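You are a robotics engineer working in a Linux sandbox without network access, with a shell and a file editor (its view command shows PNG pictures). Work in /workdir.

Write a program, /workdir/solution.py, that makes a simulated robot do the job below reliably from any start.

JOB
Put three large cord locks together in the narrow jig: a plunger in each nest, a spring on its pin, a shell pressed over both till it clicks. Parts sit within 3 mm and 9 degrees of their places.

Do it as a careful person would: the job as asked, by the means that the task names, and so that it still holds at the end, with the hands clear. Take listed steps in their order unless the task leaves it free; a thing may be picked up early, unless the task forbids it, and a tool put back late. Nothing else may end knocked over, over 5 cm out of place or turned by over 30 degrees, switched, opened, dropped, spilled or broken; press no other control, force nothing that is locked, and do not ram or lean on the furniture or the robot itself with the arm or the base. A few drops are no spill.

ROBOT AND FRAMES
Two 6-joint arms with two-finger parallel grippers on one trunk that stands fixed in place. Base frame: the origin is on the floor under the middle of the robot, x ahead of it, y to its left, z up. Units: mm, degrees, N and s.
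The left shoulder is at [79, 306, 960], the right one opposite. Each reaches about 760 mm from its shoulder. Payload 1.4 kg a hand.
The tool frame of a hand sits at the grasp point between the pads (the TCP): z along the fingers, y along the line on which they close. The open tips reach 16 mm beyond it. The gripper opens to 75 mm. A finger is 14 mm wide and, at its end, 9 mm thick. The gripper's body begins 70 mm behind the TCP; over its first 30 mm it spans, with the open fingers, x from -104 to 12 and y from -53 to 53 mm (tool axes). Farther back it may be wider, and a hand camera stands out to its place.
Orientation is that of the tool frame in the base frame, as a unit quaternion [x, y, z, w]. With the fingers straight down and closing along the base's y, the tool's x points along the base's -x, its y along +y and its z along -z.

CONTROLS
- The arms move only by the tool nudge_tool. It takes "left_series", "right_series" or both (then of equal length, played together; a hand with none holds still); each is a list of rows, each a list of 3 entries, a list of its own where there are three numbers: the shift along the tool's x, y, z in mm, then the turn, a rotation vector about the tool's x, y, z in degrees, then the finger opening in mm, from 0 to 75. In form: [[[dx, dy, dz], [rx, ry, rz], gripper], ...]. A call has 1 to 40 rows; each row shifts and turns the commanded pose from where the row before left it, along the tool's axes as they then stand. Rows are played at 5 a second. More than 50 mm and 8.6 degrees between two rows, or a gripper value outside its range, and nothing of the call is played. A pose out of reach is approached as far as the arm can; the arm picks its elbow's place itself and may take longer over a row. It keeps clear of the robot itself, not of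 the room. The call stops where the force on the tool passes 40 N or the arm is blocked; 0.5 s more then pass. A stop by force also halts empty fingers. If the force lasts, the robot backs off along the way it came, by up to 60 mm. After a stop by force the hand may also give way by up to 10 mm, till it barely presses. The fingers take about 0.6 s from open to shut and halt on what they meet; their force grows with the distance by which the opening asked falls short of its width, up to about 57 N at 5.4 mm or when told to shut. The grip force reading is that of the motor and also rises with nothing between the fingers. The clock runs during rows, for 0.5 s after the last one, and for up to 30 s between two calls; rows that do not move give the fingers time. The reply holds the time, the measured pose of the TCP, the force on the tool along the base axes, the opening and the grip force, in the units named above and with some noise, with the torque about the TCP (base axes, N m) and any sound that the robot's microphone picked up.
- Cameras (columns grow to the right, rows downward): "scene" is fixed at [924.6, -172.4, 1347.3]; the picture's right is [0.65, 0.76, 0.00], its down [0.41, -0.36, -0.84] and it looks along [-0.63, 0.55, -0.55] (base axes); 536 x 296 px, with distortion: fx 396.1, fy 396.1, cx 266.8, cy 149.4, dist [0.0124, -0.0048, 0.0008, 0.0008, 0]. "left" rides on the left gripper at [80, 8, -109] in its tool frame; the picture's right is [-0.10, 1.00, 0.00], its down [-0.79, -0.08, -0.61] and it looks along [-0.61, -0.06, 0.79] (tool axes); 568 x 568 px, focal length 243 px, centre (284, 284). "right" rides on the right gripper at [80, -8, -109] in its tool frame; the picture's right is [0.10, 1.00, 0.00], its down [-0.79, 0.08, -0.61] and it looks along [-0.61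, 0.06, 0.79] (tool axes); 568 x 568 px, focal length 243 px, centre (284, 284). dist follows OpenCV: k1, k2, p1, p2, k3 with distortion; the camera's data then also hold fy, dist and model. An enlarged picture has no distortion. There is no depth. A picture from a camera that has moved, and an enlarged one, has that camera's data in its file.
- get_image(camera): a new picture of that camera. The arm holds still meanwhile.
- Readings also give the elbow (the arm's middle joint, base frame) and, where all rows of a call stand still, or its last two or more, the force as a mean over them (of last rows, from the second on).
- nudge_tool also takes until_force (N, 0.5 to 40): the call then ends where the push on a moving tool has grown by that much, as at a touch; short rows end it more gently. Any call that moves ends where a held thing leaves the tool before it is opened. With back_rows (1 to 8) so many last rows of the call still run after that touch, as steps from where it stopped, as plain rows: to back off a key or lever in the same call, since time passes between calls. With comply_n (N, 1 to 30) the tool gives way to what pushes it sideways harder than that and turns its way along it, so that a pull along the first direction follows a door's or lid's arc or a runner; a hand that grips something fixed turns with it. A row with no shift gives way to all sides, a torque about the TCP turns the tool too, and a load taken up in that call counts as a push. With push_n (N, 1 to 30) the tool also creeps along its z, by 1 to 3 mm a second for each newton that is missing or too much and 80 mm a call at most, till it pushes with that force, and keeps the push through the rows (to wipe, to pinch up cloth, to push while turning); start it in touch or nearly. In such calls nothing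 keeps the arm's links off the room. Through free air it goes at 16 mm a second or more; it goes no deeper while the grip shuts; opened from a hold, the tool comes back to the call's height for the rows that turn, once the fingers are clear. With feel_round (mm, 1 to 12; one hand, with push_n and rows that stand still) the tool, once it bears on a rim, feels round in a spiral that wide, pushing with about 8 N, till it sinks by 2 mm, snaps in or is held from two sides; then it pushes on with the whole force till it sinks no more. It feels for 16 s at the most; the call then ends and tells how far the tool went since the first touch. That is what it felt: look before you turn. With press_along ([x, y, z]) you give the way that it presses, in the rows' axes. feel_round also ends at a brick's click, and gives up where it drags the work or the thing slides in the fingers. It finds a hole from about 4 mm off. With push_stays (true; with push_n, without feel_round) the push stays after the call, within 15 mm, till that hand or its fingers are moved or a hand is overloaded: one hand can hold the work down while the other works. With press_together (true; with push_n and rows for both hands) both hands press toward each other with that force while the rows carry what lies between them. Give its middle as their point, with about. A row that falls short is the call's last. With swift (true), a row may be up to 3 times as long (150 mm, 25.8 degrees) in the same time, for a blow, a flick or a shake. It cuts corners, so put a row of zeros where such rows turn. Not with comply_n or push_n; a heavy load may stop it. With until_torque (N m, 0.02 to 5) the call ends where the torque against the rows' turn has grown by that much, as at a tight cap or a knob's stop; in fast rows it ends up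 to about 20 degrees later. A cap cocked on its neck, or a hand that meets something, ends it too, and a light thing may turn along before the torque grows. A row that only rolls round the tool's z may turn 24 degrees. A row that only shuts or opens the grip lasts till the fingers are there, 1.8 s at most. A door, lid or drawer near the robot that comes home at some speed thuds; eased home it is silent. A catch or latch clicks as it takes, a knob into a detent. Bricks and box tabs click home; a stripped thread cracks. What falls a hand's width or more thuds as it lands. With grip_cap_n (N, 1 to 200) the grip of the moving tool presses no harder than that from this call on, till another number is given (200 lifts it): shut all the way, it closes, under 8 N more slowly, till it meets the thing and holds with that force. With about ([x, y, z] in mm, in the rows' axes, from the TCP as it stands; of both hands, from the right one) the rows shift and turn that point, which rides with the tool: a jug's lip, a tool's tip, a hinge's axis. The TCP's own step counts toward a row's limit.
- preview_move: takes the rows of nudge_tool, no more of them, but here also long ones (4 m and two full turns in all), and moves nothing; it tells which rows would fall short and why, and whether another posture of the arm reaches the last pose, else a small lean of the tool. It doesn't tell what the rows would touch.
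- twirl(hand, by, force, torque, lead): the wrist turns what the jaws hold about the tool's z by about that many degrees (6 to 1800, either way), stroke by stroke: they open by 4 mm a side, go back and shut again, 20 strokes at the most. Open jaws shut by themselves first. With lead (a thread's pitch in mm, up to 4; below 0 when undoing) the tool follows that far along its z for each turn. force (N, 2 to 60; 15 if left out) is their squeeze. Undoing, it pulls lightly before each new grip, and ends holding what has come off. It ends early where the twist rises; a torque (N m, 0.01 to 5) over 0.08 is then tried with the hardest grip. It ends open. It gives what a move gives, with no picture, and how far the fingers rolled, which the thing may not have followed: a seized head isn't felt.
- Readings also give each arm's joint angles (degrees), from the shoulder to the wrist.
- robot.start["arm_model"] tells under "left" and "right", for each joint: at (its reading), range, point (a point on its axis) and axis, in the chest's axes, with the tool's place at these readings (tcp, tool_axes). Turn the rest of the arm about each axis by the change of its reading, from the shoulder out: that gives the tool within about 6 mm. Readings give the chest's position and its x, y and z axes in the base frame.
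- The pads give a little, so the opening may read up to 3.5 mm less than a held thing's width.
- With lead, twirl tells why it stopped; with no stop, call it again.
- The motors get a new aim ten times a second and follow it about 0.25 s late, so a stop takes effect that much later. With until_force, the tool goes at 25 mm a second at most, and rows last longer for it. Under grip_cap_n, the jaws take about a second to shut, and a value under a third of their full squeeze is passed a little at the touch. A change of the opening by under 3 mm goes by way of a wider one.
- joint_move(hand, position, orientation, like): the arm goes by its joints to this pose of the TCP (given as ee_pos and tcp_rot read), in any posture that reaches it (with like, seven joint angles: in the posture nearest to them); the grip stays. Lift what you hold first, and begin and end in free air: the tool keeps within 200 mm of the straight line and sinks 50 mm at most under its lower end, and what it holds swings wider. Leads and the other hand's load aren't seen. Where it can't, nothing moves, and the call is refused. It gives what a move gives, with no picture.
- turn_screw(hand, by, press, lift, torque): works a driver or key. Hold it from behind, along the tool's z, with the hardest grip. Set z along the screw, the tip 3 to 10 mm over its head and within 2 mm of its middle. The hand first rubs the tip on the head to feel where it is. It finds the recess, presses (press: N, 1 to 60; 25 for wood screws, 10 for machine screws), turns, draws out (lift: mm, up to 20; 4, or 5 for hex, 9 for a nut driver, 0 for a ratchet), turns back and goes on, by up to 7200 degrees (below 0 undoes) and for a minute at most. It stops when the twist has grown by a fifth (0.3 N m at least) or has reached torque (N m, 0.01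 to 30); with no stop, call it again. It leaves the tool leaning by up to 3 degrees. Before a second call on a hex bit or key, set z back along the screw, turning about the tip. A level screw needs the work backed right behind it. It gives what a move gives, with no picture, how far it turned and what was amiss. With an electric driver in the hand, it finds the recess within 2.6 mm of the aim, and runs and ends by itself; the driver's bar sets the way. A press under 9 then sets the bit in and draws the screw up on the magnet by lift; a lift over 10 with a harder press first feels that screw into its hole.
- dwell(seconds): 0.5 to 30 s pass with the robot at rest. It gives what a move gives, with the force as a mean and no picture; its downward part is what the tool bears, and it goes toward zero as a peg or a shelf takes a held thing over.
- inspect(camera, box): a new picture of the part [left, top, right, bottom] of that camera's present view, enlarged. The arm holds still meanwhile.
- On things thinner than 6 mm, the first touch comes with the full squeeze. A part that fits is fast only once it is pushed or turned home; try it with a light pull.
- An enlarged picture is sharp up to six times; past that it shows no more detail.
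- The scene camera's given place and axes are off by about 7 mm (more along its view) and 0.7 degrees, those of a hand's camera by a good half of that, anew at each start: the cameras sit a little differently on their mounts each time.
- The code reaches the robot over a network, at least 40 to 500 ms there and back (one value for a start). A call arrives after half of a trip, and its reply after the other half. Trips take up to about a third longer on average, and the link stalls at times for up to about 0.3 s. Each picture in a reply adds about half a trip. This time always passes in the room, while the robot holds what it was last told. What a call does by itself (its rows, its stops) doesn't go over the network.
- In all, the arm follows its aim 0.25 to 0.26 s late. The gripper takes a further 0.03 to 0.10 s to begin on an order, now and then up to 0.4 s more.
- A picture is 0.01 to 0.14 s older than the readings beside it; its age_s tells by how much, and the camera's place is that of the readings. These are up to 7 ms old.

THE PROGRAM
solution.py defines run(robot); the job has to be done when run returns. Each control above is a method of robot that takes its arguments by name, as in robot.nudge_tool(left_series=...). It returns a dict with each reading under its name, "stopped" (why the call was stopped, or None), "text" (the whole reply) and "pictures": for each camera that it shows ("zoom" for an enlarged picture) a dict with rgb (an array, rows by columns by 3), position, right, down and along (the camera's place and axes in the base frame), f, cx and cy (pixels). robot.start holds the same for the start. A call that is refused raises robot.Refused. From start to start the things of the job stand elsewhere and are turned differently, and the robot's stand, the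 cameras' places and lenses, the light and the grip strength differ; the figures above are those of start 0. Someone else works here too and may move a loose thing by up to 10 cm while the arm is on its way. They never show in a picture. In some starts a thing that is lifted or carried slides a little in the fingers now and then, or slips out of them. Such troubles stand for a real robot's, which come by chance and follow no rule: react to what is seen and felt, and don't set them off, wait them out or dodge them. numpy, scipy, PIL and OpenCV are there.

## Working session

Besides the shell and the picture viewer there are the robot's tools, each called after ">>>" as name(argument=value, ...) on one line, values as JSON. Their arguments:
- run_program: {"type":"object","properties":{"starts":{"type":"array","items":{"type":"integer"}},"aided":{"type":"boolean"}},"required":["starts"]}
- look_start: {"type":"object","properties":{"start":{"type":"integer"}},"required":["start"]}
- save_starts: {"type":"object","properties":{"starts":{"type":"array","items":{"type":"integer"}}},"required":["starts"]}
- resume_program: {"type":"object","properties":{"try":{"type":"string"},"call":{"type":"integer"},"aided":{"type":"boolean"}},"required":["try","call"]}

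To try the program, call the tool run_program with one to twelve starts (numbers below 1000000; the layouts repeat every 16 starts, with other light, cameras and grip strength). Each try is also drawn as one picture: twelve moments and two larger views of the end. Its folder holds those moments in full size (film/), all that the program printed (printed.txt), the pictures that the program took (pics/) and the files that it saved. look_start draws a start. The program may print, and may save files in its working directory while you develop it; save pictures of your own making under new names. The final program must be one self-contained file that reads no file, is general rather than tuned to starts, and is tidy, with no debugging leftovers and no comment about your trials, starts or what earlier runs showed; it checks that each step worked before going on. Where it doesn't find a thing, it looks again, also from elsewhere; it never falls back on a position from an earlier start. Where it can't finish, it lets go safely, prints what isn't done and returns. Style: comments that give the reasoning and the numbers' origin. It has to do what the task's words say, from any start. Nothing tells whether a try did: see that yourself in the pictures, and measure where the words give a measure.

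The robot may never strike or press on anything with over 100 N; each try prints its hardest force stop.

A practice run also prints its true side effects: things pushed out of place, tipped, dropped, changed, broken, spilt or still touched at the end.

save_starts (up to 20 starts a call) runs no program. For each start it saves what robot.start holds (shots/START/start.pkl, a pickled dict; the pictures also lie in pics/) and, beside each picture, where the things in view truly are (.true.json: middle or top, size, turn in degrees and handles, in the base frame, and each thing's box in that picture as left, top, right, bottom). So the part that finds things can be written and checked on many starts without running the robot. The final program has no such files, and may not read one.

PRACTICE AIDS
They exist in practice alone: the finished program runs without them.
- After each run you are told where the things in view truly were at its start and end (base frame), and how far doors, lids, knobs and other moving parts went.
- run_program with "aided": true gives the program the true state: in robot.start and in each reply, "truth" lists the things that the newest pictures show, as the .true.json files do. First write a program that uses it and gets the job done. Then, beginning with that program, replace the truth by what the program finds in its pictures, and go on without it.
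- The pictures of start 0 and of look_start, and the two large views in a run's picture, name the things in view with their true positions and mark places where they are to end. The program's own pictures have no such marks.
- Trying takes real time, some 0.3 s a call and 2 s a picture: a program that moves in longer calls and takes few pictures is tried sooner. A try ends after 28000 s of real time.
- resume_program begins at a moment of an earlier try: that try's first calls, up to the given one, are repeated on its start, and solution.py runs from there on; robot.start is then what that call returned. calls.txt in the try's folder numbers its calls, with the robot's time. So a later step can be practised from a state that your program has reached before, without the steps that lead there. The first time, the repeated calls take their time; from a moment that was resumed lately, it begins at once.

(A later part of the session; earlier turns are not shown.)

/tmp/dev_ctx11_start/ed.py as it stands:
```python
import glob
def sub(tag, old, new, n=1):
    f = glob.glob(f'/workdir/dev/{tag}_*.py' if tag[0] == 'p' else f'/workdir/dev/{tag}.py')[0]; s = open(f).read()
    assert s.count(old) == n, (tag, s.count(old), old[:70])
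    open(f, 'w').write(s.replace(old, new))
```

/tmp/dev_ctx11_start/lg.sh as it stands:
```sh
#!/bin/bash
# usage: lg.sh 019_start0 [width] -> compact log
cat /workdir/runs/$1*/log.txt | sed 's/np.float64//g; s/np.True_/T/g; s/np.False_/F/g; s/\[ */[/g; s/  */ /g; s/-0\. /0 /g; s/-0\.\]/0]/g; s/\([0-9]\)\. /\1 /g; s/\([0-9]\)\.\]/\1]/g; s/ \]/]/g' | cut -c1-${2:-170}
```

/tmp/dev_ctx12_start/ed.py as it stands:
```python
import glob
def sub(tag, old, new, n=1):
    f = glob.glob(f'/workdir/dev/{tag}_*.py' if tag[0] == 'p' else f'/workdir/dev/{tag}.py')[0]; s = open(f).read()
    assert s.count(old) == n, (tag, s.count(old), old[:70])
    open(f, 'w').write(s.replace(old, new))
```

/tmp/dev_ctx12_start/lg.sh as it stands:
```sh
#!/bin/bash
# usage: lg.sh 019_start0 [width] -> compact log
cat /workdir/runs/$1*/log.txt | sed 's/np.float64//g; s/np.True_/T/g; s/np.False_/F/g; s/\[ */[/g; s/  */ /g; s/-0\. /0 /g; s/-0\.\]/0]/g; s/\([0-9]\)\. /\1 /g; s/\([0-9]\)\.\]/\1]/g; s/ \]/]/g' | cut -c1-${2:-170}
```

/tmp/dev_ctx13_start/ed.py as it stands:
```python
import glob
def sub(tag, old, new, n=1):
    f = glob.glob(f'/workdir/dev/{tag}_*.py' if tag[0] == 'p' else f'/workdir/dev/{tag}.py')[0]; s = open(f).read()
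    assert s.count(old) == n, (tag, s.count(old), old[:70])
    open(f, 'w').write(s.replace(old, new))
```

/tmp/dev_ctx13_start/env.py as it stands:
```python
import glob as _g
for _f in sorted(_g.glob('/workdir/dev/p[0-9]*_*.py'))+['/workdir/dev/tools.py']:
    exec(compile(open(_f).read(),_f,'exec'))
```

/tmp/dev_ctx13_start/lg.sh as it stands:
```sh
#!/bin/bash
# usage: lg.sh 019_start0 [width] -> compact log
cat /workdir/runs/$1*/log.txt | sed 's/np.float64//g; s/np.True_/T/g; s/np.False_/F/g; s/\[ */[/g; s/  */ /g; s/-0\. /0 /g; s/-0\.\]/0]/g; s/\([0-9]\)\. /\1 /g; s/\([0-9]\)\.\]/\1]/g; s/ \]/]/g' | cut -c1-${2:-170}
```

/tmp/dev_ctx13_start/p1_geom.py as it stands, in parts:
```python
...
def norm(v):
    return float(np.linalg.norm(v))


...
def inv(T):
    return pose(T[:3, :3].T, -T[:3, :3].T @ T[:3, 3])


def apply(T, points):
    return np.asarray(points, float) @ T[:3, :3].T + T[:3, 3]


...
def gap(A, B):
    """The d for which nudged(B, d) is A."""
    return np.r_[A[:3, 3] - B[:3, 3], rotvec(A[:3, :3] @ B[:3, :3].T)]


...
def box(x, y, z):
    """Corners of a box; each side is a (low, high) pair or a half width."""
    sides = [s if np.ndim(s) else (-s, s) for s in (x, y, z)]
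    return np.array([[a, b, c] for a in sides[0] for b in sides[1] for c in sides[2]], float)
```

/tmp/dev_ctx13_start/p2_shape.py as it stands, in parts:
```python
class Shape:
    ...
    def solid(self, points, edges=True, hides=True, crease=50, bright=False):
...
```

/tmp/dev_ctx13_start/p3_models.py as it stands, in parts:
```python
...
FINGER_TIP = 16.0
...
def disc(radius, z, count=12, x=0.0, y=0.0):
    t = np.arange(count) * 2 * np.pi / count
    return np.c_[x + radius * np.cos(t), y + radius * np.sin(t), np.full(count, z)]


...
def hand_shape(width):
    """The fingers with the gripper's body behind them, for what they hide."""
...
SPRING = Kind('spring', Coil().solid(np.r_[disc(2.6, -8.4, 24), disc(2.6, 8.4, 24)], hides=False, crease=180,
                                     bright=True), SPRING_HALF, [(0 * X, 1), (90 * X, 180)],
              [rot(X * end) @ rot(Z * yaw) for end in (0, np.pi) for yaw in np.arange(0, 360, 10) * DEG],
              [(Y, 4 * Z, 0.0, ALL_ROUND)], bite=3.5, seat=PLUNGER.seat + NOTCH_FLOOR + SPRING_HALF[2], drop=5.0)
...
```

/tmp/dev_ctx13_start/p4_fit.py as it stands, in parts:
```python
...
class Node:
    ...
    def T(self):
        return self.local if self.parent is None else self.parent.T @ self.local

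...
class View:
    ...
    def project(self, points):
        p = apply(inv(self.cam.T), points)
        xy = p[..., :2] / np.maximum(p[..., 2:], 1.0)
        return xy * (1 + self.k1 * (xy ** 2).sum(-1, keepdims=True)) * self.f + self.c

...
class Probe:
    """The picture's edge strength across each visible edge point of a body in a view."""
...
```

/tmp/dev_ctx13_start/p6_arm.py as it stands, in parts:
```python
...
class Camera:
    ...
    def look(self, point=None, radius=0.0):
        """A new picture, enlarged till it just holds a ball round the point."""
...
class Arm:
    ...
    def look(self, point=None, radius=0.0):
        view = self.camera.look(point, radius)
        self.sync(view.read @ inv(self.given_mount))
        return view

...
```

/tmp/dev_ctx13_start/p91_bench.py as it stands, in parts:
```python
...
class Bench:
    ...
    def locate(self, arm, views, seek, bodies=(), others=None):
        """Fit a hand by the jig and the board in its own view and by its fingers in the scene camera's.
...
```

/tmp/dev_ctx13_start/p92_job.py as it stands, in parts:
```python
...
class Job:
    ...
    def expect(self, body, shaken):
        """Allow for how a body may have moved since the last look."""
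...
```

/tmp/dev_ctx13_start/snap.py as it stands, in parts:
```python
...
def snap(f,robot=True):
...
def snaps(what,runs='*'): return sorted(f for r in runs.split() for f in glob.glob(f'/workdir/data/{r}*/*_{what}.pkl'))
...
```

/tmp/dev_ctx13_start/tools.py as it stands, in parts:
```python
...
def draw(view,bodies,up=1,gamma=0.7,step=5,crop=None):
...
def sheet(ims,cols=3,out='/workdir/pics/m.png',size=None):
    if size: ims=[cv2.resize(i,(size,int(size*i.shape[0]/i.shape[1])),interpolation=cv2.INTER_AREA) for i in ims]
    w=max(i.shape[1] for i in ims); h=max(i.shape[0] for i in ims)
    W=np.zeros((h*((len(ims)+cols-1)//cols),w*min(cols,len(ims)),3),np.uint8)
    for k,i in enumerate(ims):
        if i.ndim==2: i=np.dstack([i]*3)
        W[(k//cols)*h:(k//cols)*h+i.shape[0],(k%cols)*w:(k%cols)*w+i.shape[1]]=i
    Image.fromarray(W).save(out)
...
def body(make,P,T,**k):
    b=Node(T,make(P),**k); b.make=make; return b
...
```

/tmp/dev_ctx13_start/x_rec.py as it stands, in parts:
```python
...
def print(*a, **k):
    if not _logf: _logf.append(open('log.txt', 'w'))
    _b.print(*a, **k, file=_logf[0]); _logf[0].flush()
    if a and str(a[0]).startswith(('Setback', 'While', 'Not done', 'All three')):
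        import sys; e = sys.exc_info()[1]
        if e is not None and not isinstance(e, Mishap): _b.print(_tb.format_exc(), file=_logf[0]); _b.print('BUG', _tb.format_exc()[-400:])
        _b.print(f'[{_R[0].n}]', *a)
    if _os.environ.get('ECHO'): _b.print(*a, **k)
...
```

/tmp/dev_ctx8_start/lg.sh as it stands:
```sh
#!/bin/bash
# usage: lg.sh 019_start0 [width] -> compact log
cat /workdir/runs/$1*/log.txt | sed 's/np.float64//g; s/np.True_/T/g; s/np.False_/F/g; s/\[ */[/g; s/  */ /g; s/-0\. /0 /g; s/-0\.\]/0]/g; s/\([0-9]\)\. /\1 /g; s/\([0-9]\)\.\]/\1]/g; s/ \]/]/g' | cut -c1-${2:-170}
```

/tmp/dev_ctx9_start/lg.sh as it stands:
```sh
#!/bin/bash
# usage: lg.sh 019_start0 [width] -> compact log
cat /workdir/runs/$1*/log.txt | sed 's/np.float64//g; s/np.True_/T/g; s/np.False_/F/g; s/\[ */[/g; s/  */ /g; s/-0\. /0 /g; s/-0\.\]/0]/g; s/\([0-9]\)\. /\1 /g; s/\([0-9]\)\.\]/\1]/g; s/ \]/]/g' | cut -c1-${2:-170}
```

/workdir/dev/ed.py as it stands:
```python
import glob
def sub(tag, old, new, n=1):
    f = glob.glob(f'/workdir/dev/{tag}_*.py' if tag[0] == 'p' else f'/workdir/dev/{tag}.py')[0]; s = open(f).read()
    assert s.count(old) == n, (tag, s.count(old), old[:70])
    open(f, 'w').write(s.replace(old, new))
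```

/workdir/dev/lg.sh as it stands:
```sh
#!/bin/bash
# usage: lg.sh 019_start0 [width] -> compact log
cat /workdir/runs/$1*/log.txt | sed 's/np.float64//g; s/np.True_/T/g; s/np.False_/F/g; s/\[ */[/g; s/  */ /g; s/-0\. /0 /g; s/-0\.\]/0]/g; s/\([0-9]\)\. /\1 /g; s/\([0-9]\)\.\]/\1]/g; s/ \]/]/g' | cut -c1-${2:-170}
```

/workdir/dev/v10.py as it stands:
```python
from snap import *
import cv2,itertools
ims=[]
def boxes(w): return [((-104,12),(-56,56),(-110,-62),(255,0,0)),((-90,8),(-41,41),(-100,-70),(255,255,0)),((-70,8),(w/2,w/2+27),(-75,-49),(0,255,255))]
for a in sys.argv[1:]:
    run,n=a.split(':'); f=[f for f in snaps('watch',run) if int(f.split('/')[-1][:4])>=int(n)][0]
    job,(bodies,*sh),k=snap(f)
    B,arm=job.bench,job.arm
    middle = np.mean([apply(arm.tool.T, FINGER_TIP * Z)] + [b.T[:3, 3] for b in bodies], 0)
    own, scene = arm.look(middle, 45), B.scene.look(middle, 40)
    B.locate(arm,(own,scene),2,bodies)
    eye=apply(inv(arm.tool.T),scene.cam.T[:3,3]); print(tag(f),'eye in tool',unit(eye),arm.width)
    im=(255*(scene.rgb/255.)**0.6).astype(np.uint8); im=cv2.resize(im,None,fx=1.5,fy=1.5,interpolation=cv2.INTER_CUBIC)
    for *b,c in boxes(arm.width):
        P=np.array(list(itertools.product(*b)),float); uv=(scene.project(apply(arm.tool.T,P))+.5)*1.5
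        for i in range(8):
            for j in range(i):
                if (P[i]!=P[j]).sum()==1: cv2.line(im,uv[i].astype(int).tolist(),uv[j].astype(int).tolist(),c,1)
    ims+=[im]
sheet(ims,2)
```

View /workdir/pics/m.png

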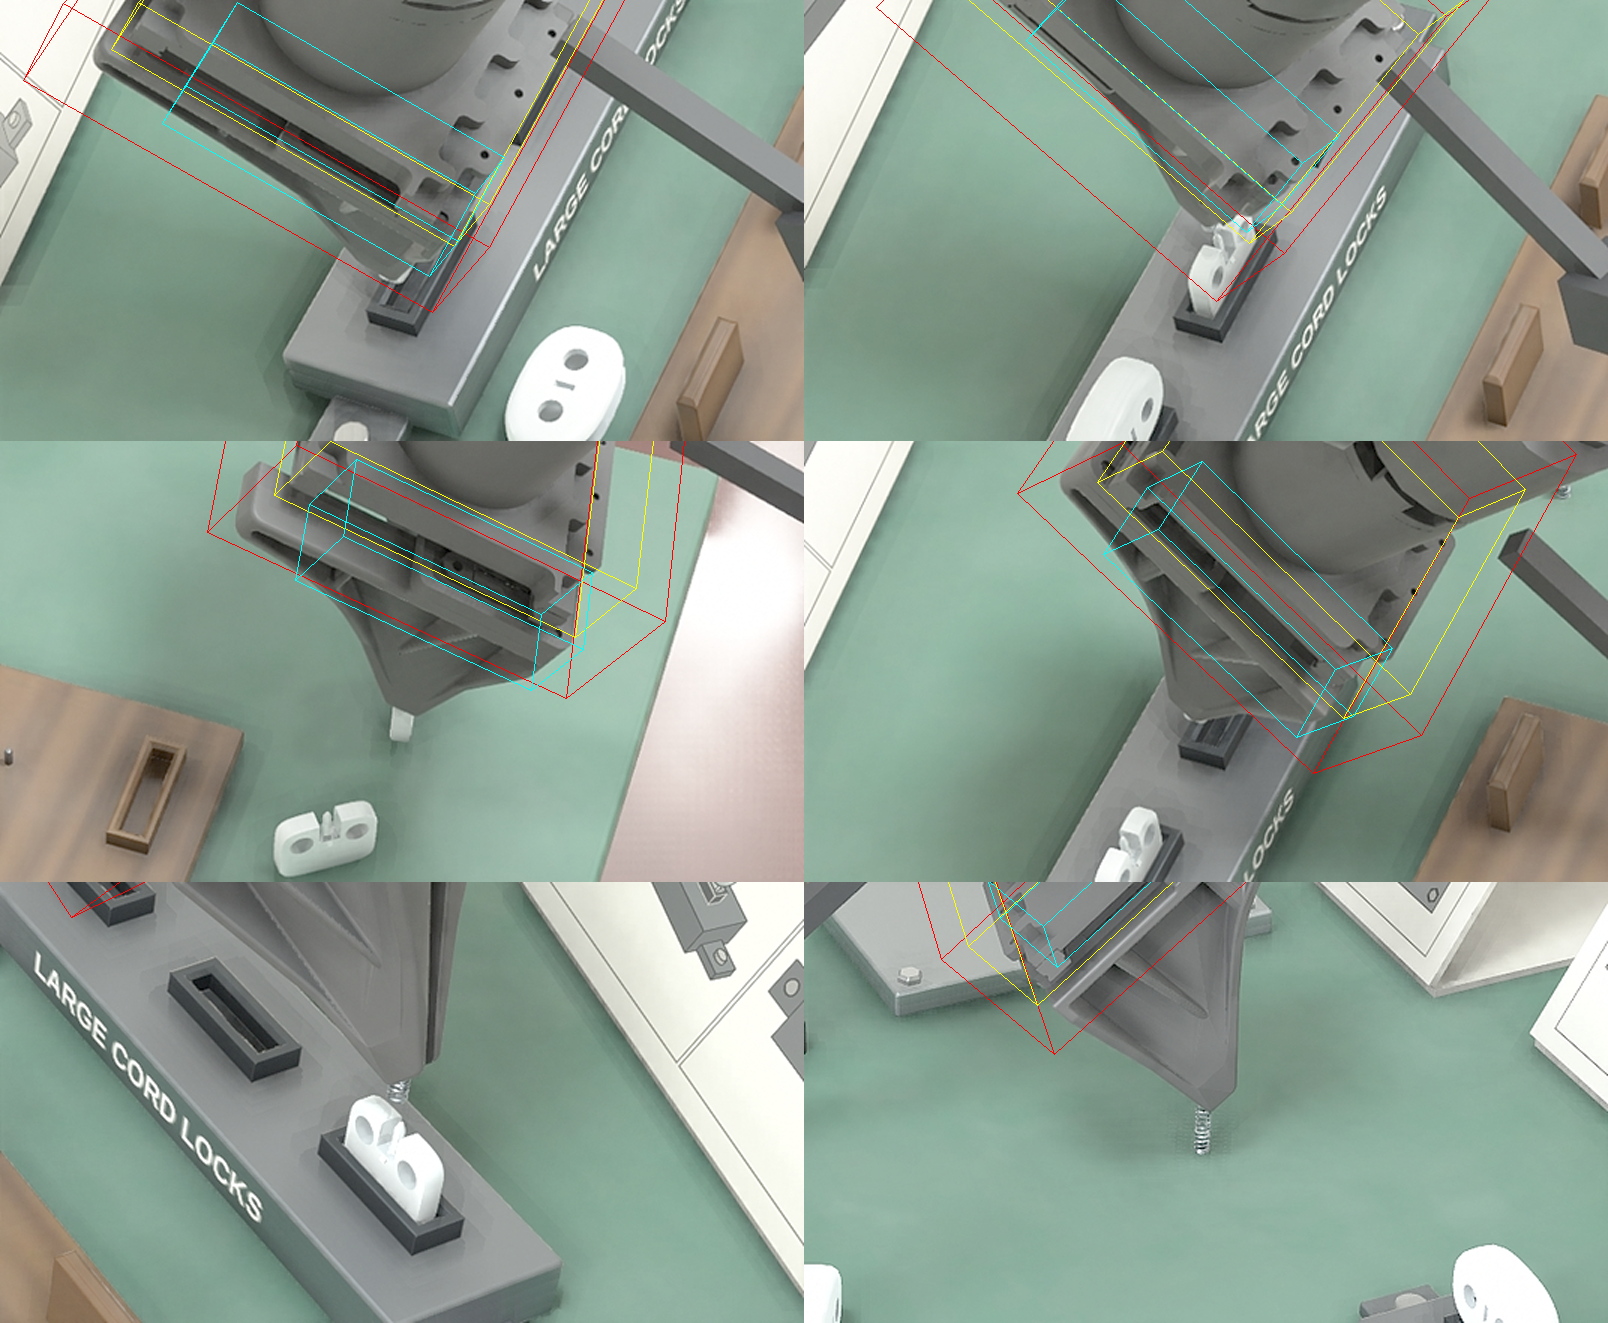

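```bash
cd /workdir/dev; sed -i 's/^def boxes.*/def boxes(w): return [((-75,-13),(-31,31),(-150,-82),(255,0,0)),((-92,8),(-35,35),(-82,-66),(255,255,0)),((-90,8),(w\/2,w\/2+23),(-66,-50),(0,255,255))]/' v10.py; OMP_NUM_THREADS=1 python v10.py 029_start44:54 029_start44:790 029_start44:36 029_start44:640 029_start44:330 029_start37:300
```

```text
029_44:54 eye in tool [-0.07  0.44 -0.9 ] 29.3
029_44:790 eye in tool [-0.09  0.44 -0.89] 3.6
029_44:36 eye in tool [-0.37  0.59 -0.72] 42.0
029_44:642 eye in tool [-0.32  0.55 -0.77] 29.5
029_44:330 eye in tool [-0.08  0.39 -0.92] 3.8
029_37:349 eye in tool [-0.21 -0.85 -0.49] 17.4
```

View /workdir/pics/m.png

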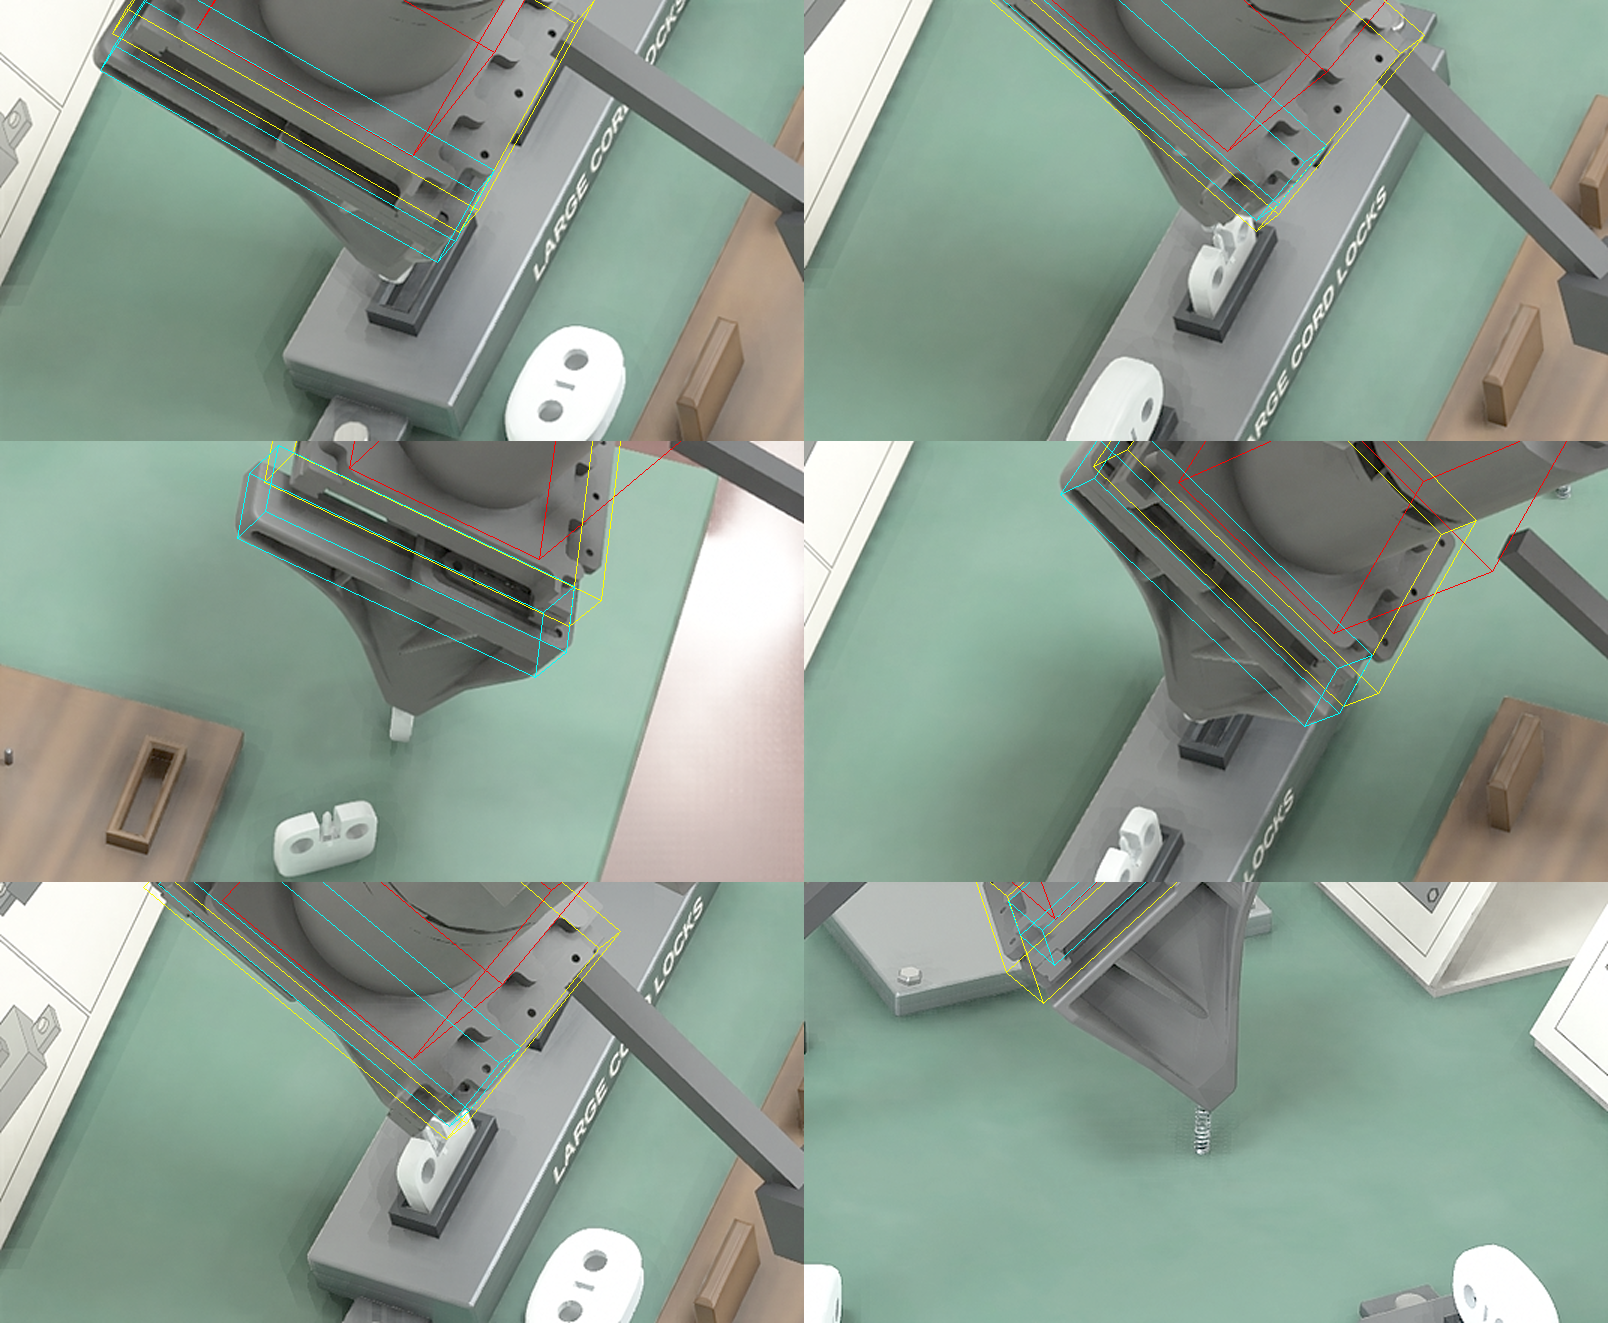

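```bash
cd /workdir/dev; cat > /tmp/e1.py <<'EOF'
from ed import sub
sub('p3', '''        shape.solid(box((-70, 8), side * (width / 2 + np.array([0, 27])), (-75, -49)), edges=False)
    return shape.solid(box((-104, 12), 56, (-110, -62)), edges=False).solid(
        box((-80, -8), 36, (-260, -100)), edges=False)
''', '''        shape.solid(box((-91, 9), side * (width / 2 + np.array([0, 23.5])), (-68, -49.5)), edges=False)
    return shape.solid(box((-93, 9), 35, (-83, -68)), edges=False).solid(
        np.r_[disc(32, -83, x=-44), disc(36, -260, x=-44)], edges=False)
''')
EOF
PYTHONPATH=. python /tmp/e1.py; cat > v11.py <<'EOF'
from snap import *
import cv2
run=sys.argv[1]; lo,hi=int(sys.argv[2]),int(sys.argv[3]); ims=[]
for f in snaps('watch',run):
    n=int(f.split('/')[-1][:4])
    if not lo<=n<=hi: continue
    res=[]
    for new in (0,1):
        job,(bodies,*sh),k=snap(f)
        if not job.held: break
        B,arm=job.bench,job.arm
        if new: arm.body.shape=hand_shape(arm.width)
        middle = np.mean([apply(arm.tool.T, FINGER_TIP * Z)] + [b.T[:3, 3] for b in bodies], 0)
        own, scene = arm.look(middle, 45), B.scene.look(middle, 40)
        for b in bodies: job.expect(b,bool(sh and sh[0]))
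        seen=B.locate(arm,(own,scene),2,bodies)
        p=Probe(scene,arm.body,B.things,2,3.0)
        res.append((apply(inv(B.jig.T),job.held.T[:3,3]),seen[scene,arm.body],p.n,seen[own,B.jig]))
    if res: print(n,job.held.kind.name,arm.hand,res[0][0],'shift',res[1][0]-res[0][0],[r[1:] for r in res],flush=True)
    if res and len(ims)<6 and n%3==0: ims.append(draw(scene,[arm.body],1))
if ims: sheet(ims,3)
EOF
OMP_NUM_THREADS=1 timeout 500 python v11.py 029_start44 50 130; OMP_NUM_THREADS=1 timeout 500 python v11.py 029_start44 780 800
```

```text
51 plunger left [-69.81  -1.87  52.54] shift [0. 0. 0.] [(0.9931875513692505, 45, 0.9390687830773804), (0.9931875513692505, 45, 0.9390687830773804)]
54 plunger left [-67.39   1.49  40.79] shift [0. 0. 0.] [(0.9430015112770366, 44, 0.9168850754607969), (0.9430015112770366, 44, 0.9168850754607969)]
59 plunger left [-68.92   0.21  39.01] shift [0. 0. 0.] [(0.9319115172687856, 44, 0.866127908597506), (0.9319115172687856, 44, 0.866127908597506)]
62 plunger left [-67.88   3.67  35.13] shift [0. 0. 0.] [(0.879141798795109, 46, 0.9013454971557019), (0.879141798795109, 46, 0.9013454971557019)]
66 plunger left [-68.27  -0.89  39.44] shift [0. 0. 0.] [(0.9684586214772325, 44, 0.8775976532687209), (0.9684586214772325, 44, 0.8775976532687209)]
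69 plunger left [-67.77   0.42  33.97] shift [0. 0. 0.] [(0.8584211124798278, 46, 0.891529896458939), (0.8584211124798278, 46, 0.891529896458939)]
73 plunger left [-68.18   1.61  40.94] shift [0. 0. 0.] [(0.9362127524868505, 44, 0.9161064457639039), (0.9362127524868505, 44, 0.9161064457639039)]
83 plunger left [-66.83   0.95  37.31] shift [0. 0. 0.] [(0.8883145887851241, 44, 0.8523392350196346), (0.8883145887851241, 44, 0.8523392350196346)]
87 plunger left [-67.96   1.04  38.75] shift [0. 0. 0.] [(0.9293303337741976, 42, 0.8541421228928726), (0.9293303337741976, 42, 0.8541421228928726)]
90 plunger left [-67.21   3.38  35.17] shift [0. 0. 0.] [(0.8701014878709605, 45, 0.9001946468536425), (0.8701014878709605, 45, 0.9001946468536425)]
94 plunger left [-68.75  -0.16  39.35] shift [0. 0. 0.] [(0.9503723722286744, 43, 0.860093542259711), (0.9503723722286744, 43, 0.860093542259711)]
97 plunger left [-67.9    2.75  35.25] shift [0. 0. 0.] [(0.8757590087189141, 44, 0.8927867893528869), (0.8757590087189141, 44, 0.8927867893528869)]
101 plunger left [-66.03   0.62  39.15] shift [0. 0. 0.] [(0.9188929647865528, 44, 0.8678612285999018), (0.9188929647865528, 44, 0.8678612285999018)]
107 plunger left [-66.93  -0.15  36.58] shift [0. 0. 0.] [(0.946433924298331, 43, 0.796491461905158), (0.946433924298331, 43, 0.796491461905158)]
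111 plunger left [-67.02   0.23  38.54] shift [0. 0. 0.] [(0.9683283713180367, 45, 0.8621115724296007), (0.9683283713180367, 45, 0.8621115724296007)]
114 plunger left [-66.39   2.21  35.13] shift [0. 0. 0.] [(0.9266829371336457, 44, 0.8595318580445538), (0.9266829371336457, 44, 0.8595318580445538)]
118 plunger left [-70.64   0.81  37.89] shift [0. 0. 0.] [(0.9504590908438127, 45, 0.847258834384395), (0.9504590908438127, 45, 0.847258834384395)]
128 plunger left [-70.38   0.41  39.3 ] shift [0. 0. 0.] [(0.9713755862134199, 44, 0.8549471578546665), (0.9713755862134199, 44, 0.8549471578546665)]
783 spring left [-0.13  1.21 66.69] shift [0. 0. 0.] [(0.9911844009138377, 44, 0.9383778121315264), (0.9911844009138377, 44, 0.9383778121315264)]
786 spring left [ 1.51 -1.   54.61] shift [0. 0. 0.] [(0.9882155562422879, 42, 0.9467392826003516), (0.9882155562422879, 42, 0.9467392826003516)]
790 spring left [ 1.07  0.78 53.03] shift [0. 0. 0.] [(0.982860295401706, 44, 0.9466506507697156), (0.982860295401706, 44, 0.9466506507697156)]
793 spring left [ 0.89  0.19 45.58] shift [0. 0. 0.] [(0.996702002106481, 42, 0.9603352324755363), (0.996702002106481, 42, 0.9603352324755363)]
```

```bash
cd /workdir/dev; ./lg.sh 029_start44 170 | grep -v "^ fix" | awk '/FETCH spring 1/{c++} c==1' | sed -n 1,50p; cat /tmp/t36_all.txt
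```

```text
FETCH spring 1 t=1093 call 761
 grasp left cost 2.4 (seat 1.9) [-127.8 -82.8 8.4] axis [-1 0.2 0] tilt 33 rough False stroke None cpu 0
 obs 768 jigo- brdo86 fngs78 m1.8+0.6
 obs 768 spo99 sps99
 confirm 768 spring [-127.3 -82.9 8.1] up [0 0 1] doubt 0.0 nest None home False moved [-0.1 -0.6 -0.2]
 grasp left cost 2.6 (seat 1.9) [-127.3 -82.9 8.1] axis [-1 0.2 0] tilt 33 rough False stroke None cpu 0
 obs 771 jigo- brdo83 fngs77 sps99 spo80 m1.8+0.8
 at 14.1 miss [-2.9 1 0.6 -0.1 -0.4 -0.1] side 2.6 F1 n1 
 obs 774 jigo- brdo83 fngs74 sps100 spo80 m1.9+0.6
 at 14.1 miss [-1.6 0.7 -0.7 0 -0.5 0] side 0.9 F1 n1 
 obs 777 jigo- brdo85 fngs75 sps100 spo87 m1.9-0.5
 at 0.0 miss [-1 -0.3 0.3 0 -0.3 -0.2] side 1.0 F1 n1 
 grip 778 0 3.6 
 obs 781 jigo- brdo87 fngs81 sps- spo99 | sp [-0.6 0 -0.9] [0 0 0] m1.9+0.0
 target t=1132 final True [0.3 -0.1 40.3] up [0 0 1] tilt 33 cpu 0
 obs 785 jigo94 brdo- fngs- pls97 plo90 sps- spo98 m2.0-0.1
 obs 788 jigo95 brdo- fngs- pls100 plo91 sps- spo98 m1.9-0.0
 at 12.3 miss [1.2 -0.9 2.2 0 0.3 -0.5] side -1.5 F0 n1 
 obs 792 jigo95 brdo- fngs- pls100 plo92 sps- spo98 m1.9-0.2
 at 12.3 miss [0.8 1 0.6 0.2 0.3 -0.4] side -0.4 F0 n2 
 obs 795 jigo96 brdo- fngs- m2.0+0.1
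 at 5.0 miss [0.5 0 0.5 0.2 0.3 -0.5] side -0.5 F1 n1 
 grip 796 12.6 12.6 
 obs 799 jigo95 brdo- fngs- m2.0+0.1
 seek shell 0.23 [-4.9 0.3 -3.8 -1.9 7.5 1.6] cpu 1.4
 seek plunger 0.91 [0.2 0 -4.3 0 0.2 0.3] cpu 1.1
 obs 799 jigo95 brdo- fngs- pls96 plo90 m2.0+0.1
 spring? False [0 0 0 0 0 0 0]
 examine 799 1 [('plunger', True, False, '[0.2 -0.1 -0.3]')]
review t=1159
 note 816 cpu 13 unsure set()
 found spring [1.2 17.7 19.4] up [0 1 0] doubt 0.0 nest None home False
5: l2p2h2l1p1h1l0p0h0 [0s] pl2:ly 54/54 c9 | sp2:lx 54/54 c6 | sh2*:ly 21/21 c15 [11s] | sh2:ly 56/56 c11 | pl1:ly 42/42 c1 | sp1:ly 42/42 c3 | sh1*:ry 24/24 c7 [11s] | sh1:ly 45/45 c3 | pl0R:ly 33/33 c18 [23s] | SHOVE right c61 tilt 48 tip [0.9 2.3 6.7] stroke [ 17. -22.   0.] [10s] | sp0*R:rx 45/45 c39 [11s] | sp0:lx 51/39 c7 | sh0:lx 48/48 c7 | 
4: l2p2h2l1p1h1l0p0h0 [1s] pl2:ly 51/51 c5 | sp2:ly 51/51 c2 | sh2:ly 54/54 c5 | pl1:rx 45/45 c8 | sp1:ly 39/39 c1 | sh1:ly 51/51 c4 | pl0R:ly 31/32 c17 [27s] | sp0:ry 42/42 c5 | sh0:ly 27/27 c3 | 
15: l2p2h2l1p1h1l0p0h0 [1s] pl2:ly 48/48 c2 | sp2:lx 48/48 c2 | sh2:rx 39/39 c8 | pl1:ly 33/33 c0 | sp1:ry 45/45 c1 | sh1:ly 36/36 c2 | pl0*R:ry 55/53 c24 [25s] | pl0:ly 30/30 c0 | sp0:ry 42/42 c6 | sh0:rx 36/36 c8 | 
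```

```bash
cd /workdir/dev; cat ws.py; python ws.py 029_start44 771 777 781 792
```

```text
import sys,glob,cv2,numpy as np
run=glob.glob(f'/workdir/runs/{sys.argv[1]}*')[0]; fs=sorted(glob.glob(run+'/w*.jpg'))
want=[int(x) for x in sys.argv[2:]]
if len(want)==1 and want[0]<0: fs=fs[want[0]:]
else: fs=[f for f in fs if int(f[-8:-4]) in want]
ims=[cv2.resize(cv2.imread(f),(760,380),interpolation=cv2.INTER_AREA) for f in fs]
if len(ims)%2: ims.append(ims[0]*0)
cv2.imwrite('/workdir/pics/m.png',np.vstack([np.hstack(ims[i:i+2]) for i in range(0,len(ims),2)]))
```

View /workdir/pics/m.png

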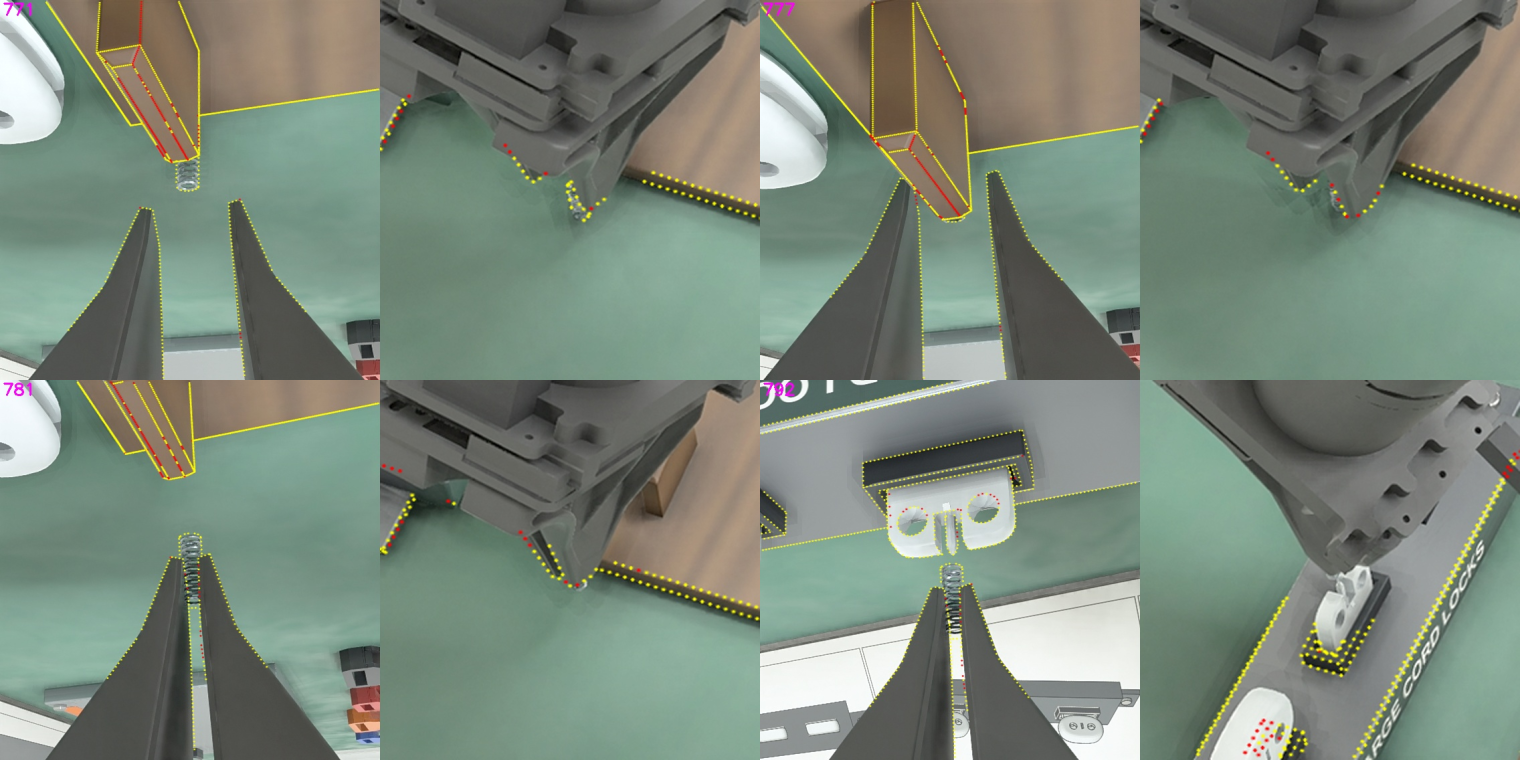

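```bash
cd /workdir/dev; cat rp.py; cat dump.py; ls /workdir/data/029_start44 | sed 's/.*_//' | sort | uniq -c
```

```text
# usage: rp.py <run> <from> <to> : rows and readings of the nudge calls
from env import *
st,L=loadrec(sys.argv[1])
for n in range(int(sys.argv[2]),int(sys.argv[3])+1):
    nm,k,r=L[n-1]
    if nm=='nudge_tool':
        h=list(k)[0].split('_')[0]; rows=k[h+'_series']
        print(n,h,len(rows),'len',round(sum(norm(x[0]) for x in rows)),'pos',r[h+'_ee_pos'],'q',r[h+'_joint angles'],'F',r[h+'_ft_force'],r['stopped'] and 'STOP')
# usage: dump.py <run>  -> /workdir/data/<run>/NNNN_what.pkl : snapshots of the job before note / watch / confirm / examine
import sys,os,glob,pickle,types,numpy as np
name=sys.argv[1]; run=glob.glob(f'/workdir/runs/{name}*')[0]; out=f'/workdir/data/{name}'; os.makedirs(out,exist_ok=True); os.chdir(out)
M=sys.modules['sol']=types.ModuleType('sol'); G=M.__dict__; exec(open(run+'/solution.py').read(),G)
G['shot']=lambda *a:None
H={}; exec(open('/workdir/dev/x_rec.py').read().split('def showgap')[0],H); G['Rec']=H['Rec']
hs=G['hand_shape']
def hand_shape(w): s=hs(w); s.width=w; return s
G['hand_shape']=hand_shape
saved={}
named={id(G[k]):k for k in('JIG','JIG_PLAIN','BOARD','LEAFLET','PLUNGER','SPRING','SHELL')}; named.update({id(G[k].shape):k+'.shape' for k in('PLUNGER','SPRING','SHELL')})
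class P(pickle.Pickler):
    def persistent_id(s,o):
        if id(o) in named: return named[id(o)]
        if isinstance(o,H['Rec']): return 'ROBOT'
        if isinstance(o,M.Planner): return 'None'
        if isinstance(o,M.Shape) and hasattr(o,'width'): return f'hand_shape({float(o.width)})'
        if isinstance(o,np.ndarray) and o.dtype==np.uint8 and o.ndim==3:
            key=str(hash(o[::7,::7].tobytes())%10**12)
            if key not in saved: saved[key]=1; np.save(key+'.npy',o)
            return f'np.load("{out}/{key}.npy")'
M.View.__getstate__=lambda s:{k:v for k,v in s.__dict__.items() if k not in('tone','grey','white','fields','redrawn')} if DUMP[0] else s.__dict__
M.ReadingError.__getstate__=lambda s:dict(s.__dict__,solver=None)
DUMP=[0]
def hook(cls,what):
    f=getattr(cls,what)
    def w(s,*a,**k):
        DUMP[0]=1; n=G['_R'][0].n
        with open(f'{n:04d}_{what}.pkl','wb') as o: P(o).dump((G['_J'][0],a,k))
        DUMP[0]=0
        return f(s,*a,**k)
    setattr(cls,what,w)
for c,w in((M.Bench,'note'),(M.Bench,'review'),(M.Job,'watch'),(M.Job,'confirm'),(M.Bench,'examine')): hook(c,w)
try: G['run'](None,run+'/rec.pkl')
except SystemExit as e: print(e)
print(name,'done',G['_R'][0].n)
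      1 137379735296.npy
      1 230383477671.npy
      1 247117820886.npy
      1 366907437343.npy
      1 578544437009.npy
      1 712035797812.npy
      1 751333173080.npy
     25 confirm.pkl
     11 examine.pkl
      1 log.txt
      1 n0027.jpg
      1 n0816.jpg
      1 n1016.jpg
      1 n1269.jpg
      4 note.pkl
      4 review.pkl
    296 watch.pkl
```

```bash
cd /workdir/dev; cat > v12.py <<'EOF'
from snap import *
import cv2
run=sys.argv[1]; lo,hi=int(sys.argv[2]),int(sys.argv[3]); ims=[]
for f in snaps('watch',run):
    n=int(f.split('/')[-1][:4])
    if not lo<=n<=hi: continue
    job,(bodies,*sh),k=snap(f)
    B,arm=job.bench,job.arm
    middle = np.mean([apply(arm.tool.T, FINGER_TIP * Z)] + [b.T[:3, 3] for b in bodies], 0)
    own, scene = arm.look(middle, 45), B.scene.look(middle, 40)
    for b in bodies: job.expect(b,bool(sh and sh[0]))
    T0=arm.tool.T
    seen=B.locate(arm,(own,scene),2,bodies)
    sp=[p for p in B.parts if p.kind is SPRING and norm(p.T[:3,3]-apply(arm.tool.T,16*Z))<40][0]
    L=inv(arm.tool.T)@sp.T
    print(n,'spring in tool',L[:3,3],L[:3,2],'tool moved',gap(arm.tool.T,T0)[:3],[None if v is None else round(v,2) for v in seen.values()],Probe(scene,arm.body,B.things,2,3.0).n,flush=True)
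    c=scene.project(apply(arm.tool.T,12*Z)).astype(int); r=70
    big=lambda bs: draw(scene,bs,4,0.6,3,(c[0]-r,c[1]-r//2-10,c[0]+r,c[1]+r//2+10))
    ims+=[big([]),big([arm.body,sp])]
sheet(ims,4,size=450)
EOF
OMP_NUM_THREADS=1 timeout 500 python v12.py 029_start44 769 795
```

```text
769 spring in tool [12.78 -0.02 27.01] [-0.55 -0.05 -0.84] tool moved [0.29 0.77 0.15] [None, 0.83, 0.81, 0.99, 0.8] 65
772 spring in tool [11.5   0.37 28.35] [-0.55 -0.05 -0.84] tool moved [-0.04  0.23 -0.13] [None, 0.83, 0.82, 1.0, 0.8] 64
775 spring in tool [ 3.21  0.33 15.51] [-0.55 -0.   -0.84] tool moved [ 0.32  0.22 -0.01] [None, 0.85, 0.83, 1.0, 0.87] 71
779 spring in tool [ 2.6   0.01 14.7 ] [-0.55 -0.   -0.84] tool moved [ 0.21  0.16 -0.37] [None, 0.87, 0.89, None, 0.99] 66
783 spring in tool [ 2.54  0.01 14.61] [-0.55 -0.   -0.84] tool moved [ 0.24 -0.2  -0.21] [0.94, None, 0.99, 0.97, 0.9, None, 0.98] 44
786 spring in tool [ 2.47  0.01 14.51] [-0.55 -0.   -0.84] tool moved [ 0.18 -0.21 -0.12] [0.95, None, 0.99, 0.98, 0.91, None, 0.98] 42
790 spring in tool [ 2.47  0.01 14.51] [-0.55 -0.   -0.84] tool moved [ 0.03 -0.29 -0.01] [0.95, None, 0.98, 0.97, 0.92, None, 0.98] 44
793 spring in tool [ 2.47  0.01 14.51] [-0.55 -0.   -0.84] tool moved [ 0.21 -0.08 -0.3 ] [0.96, None, 1.0] 42
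```

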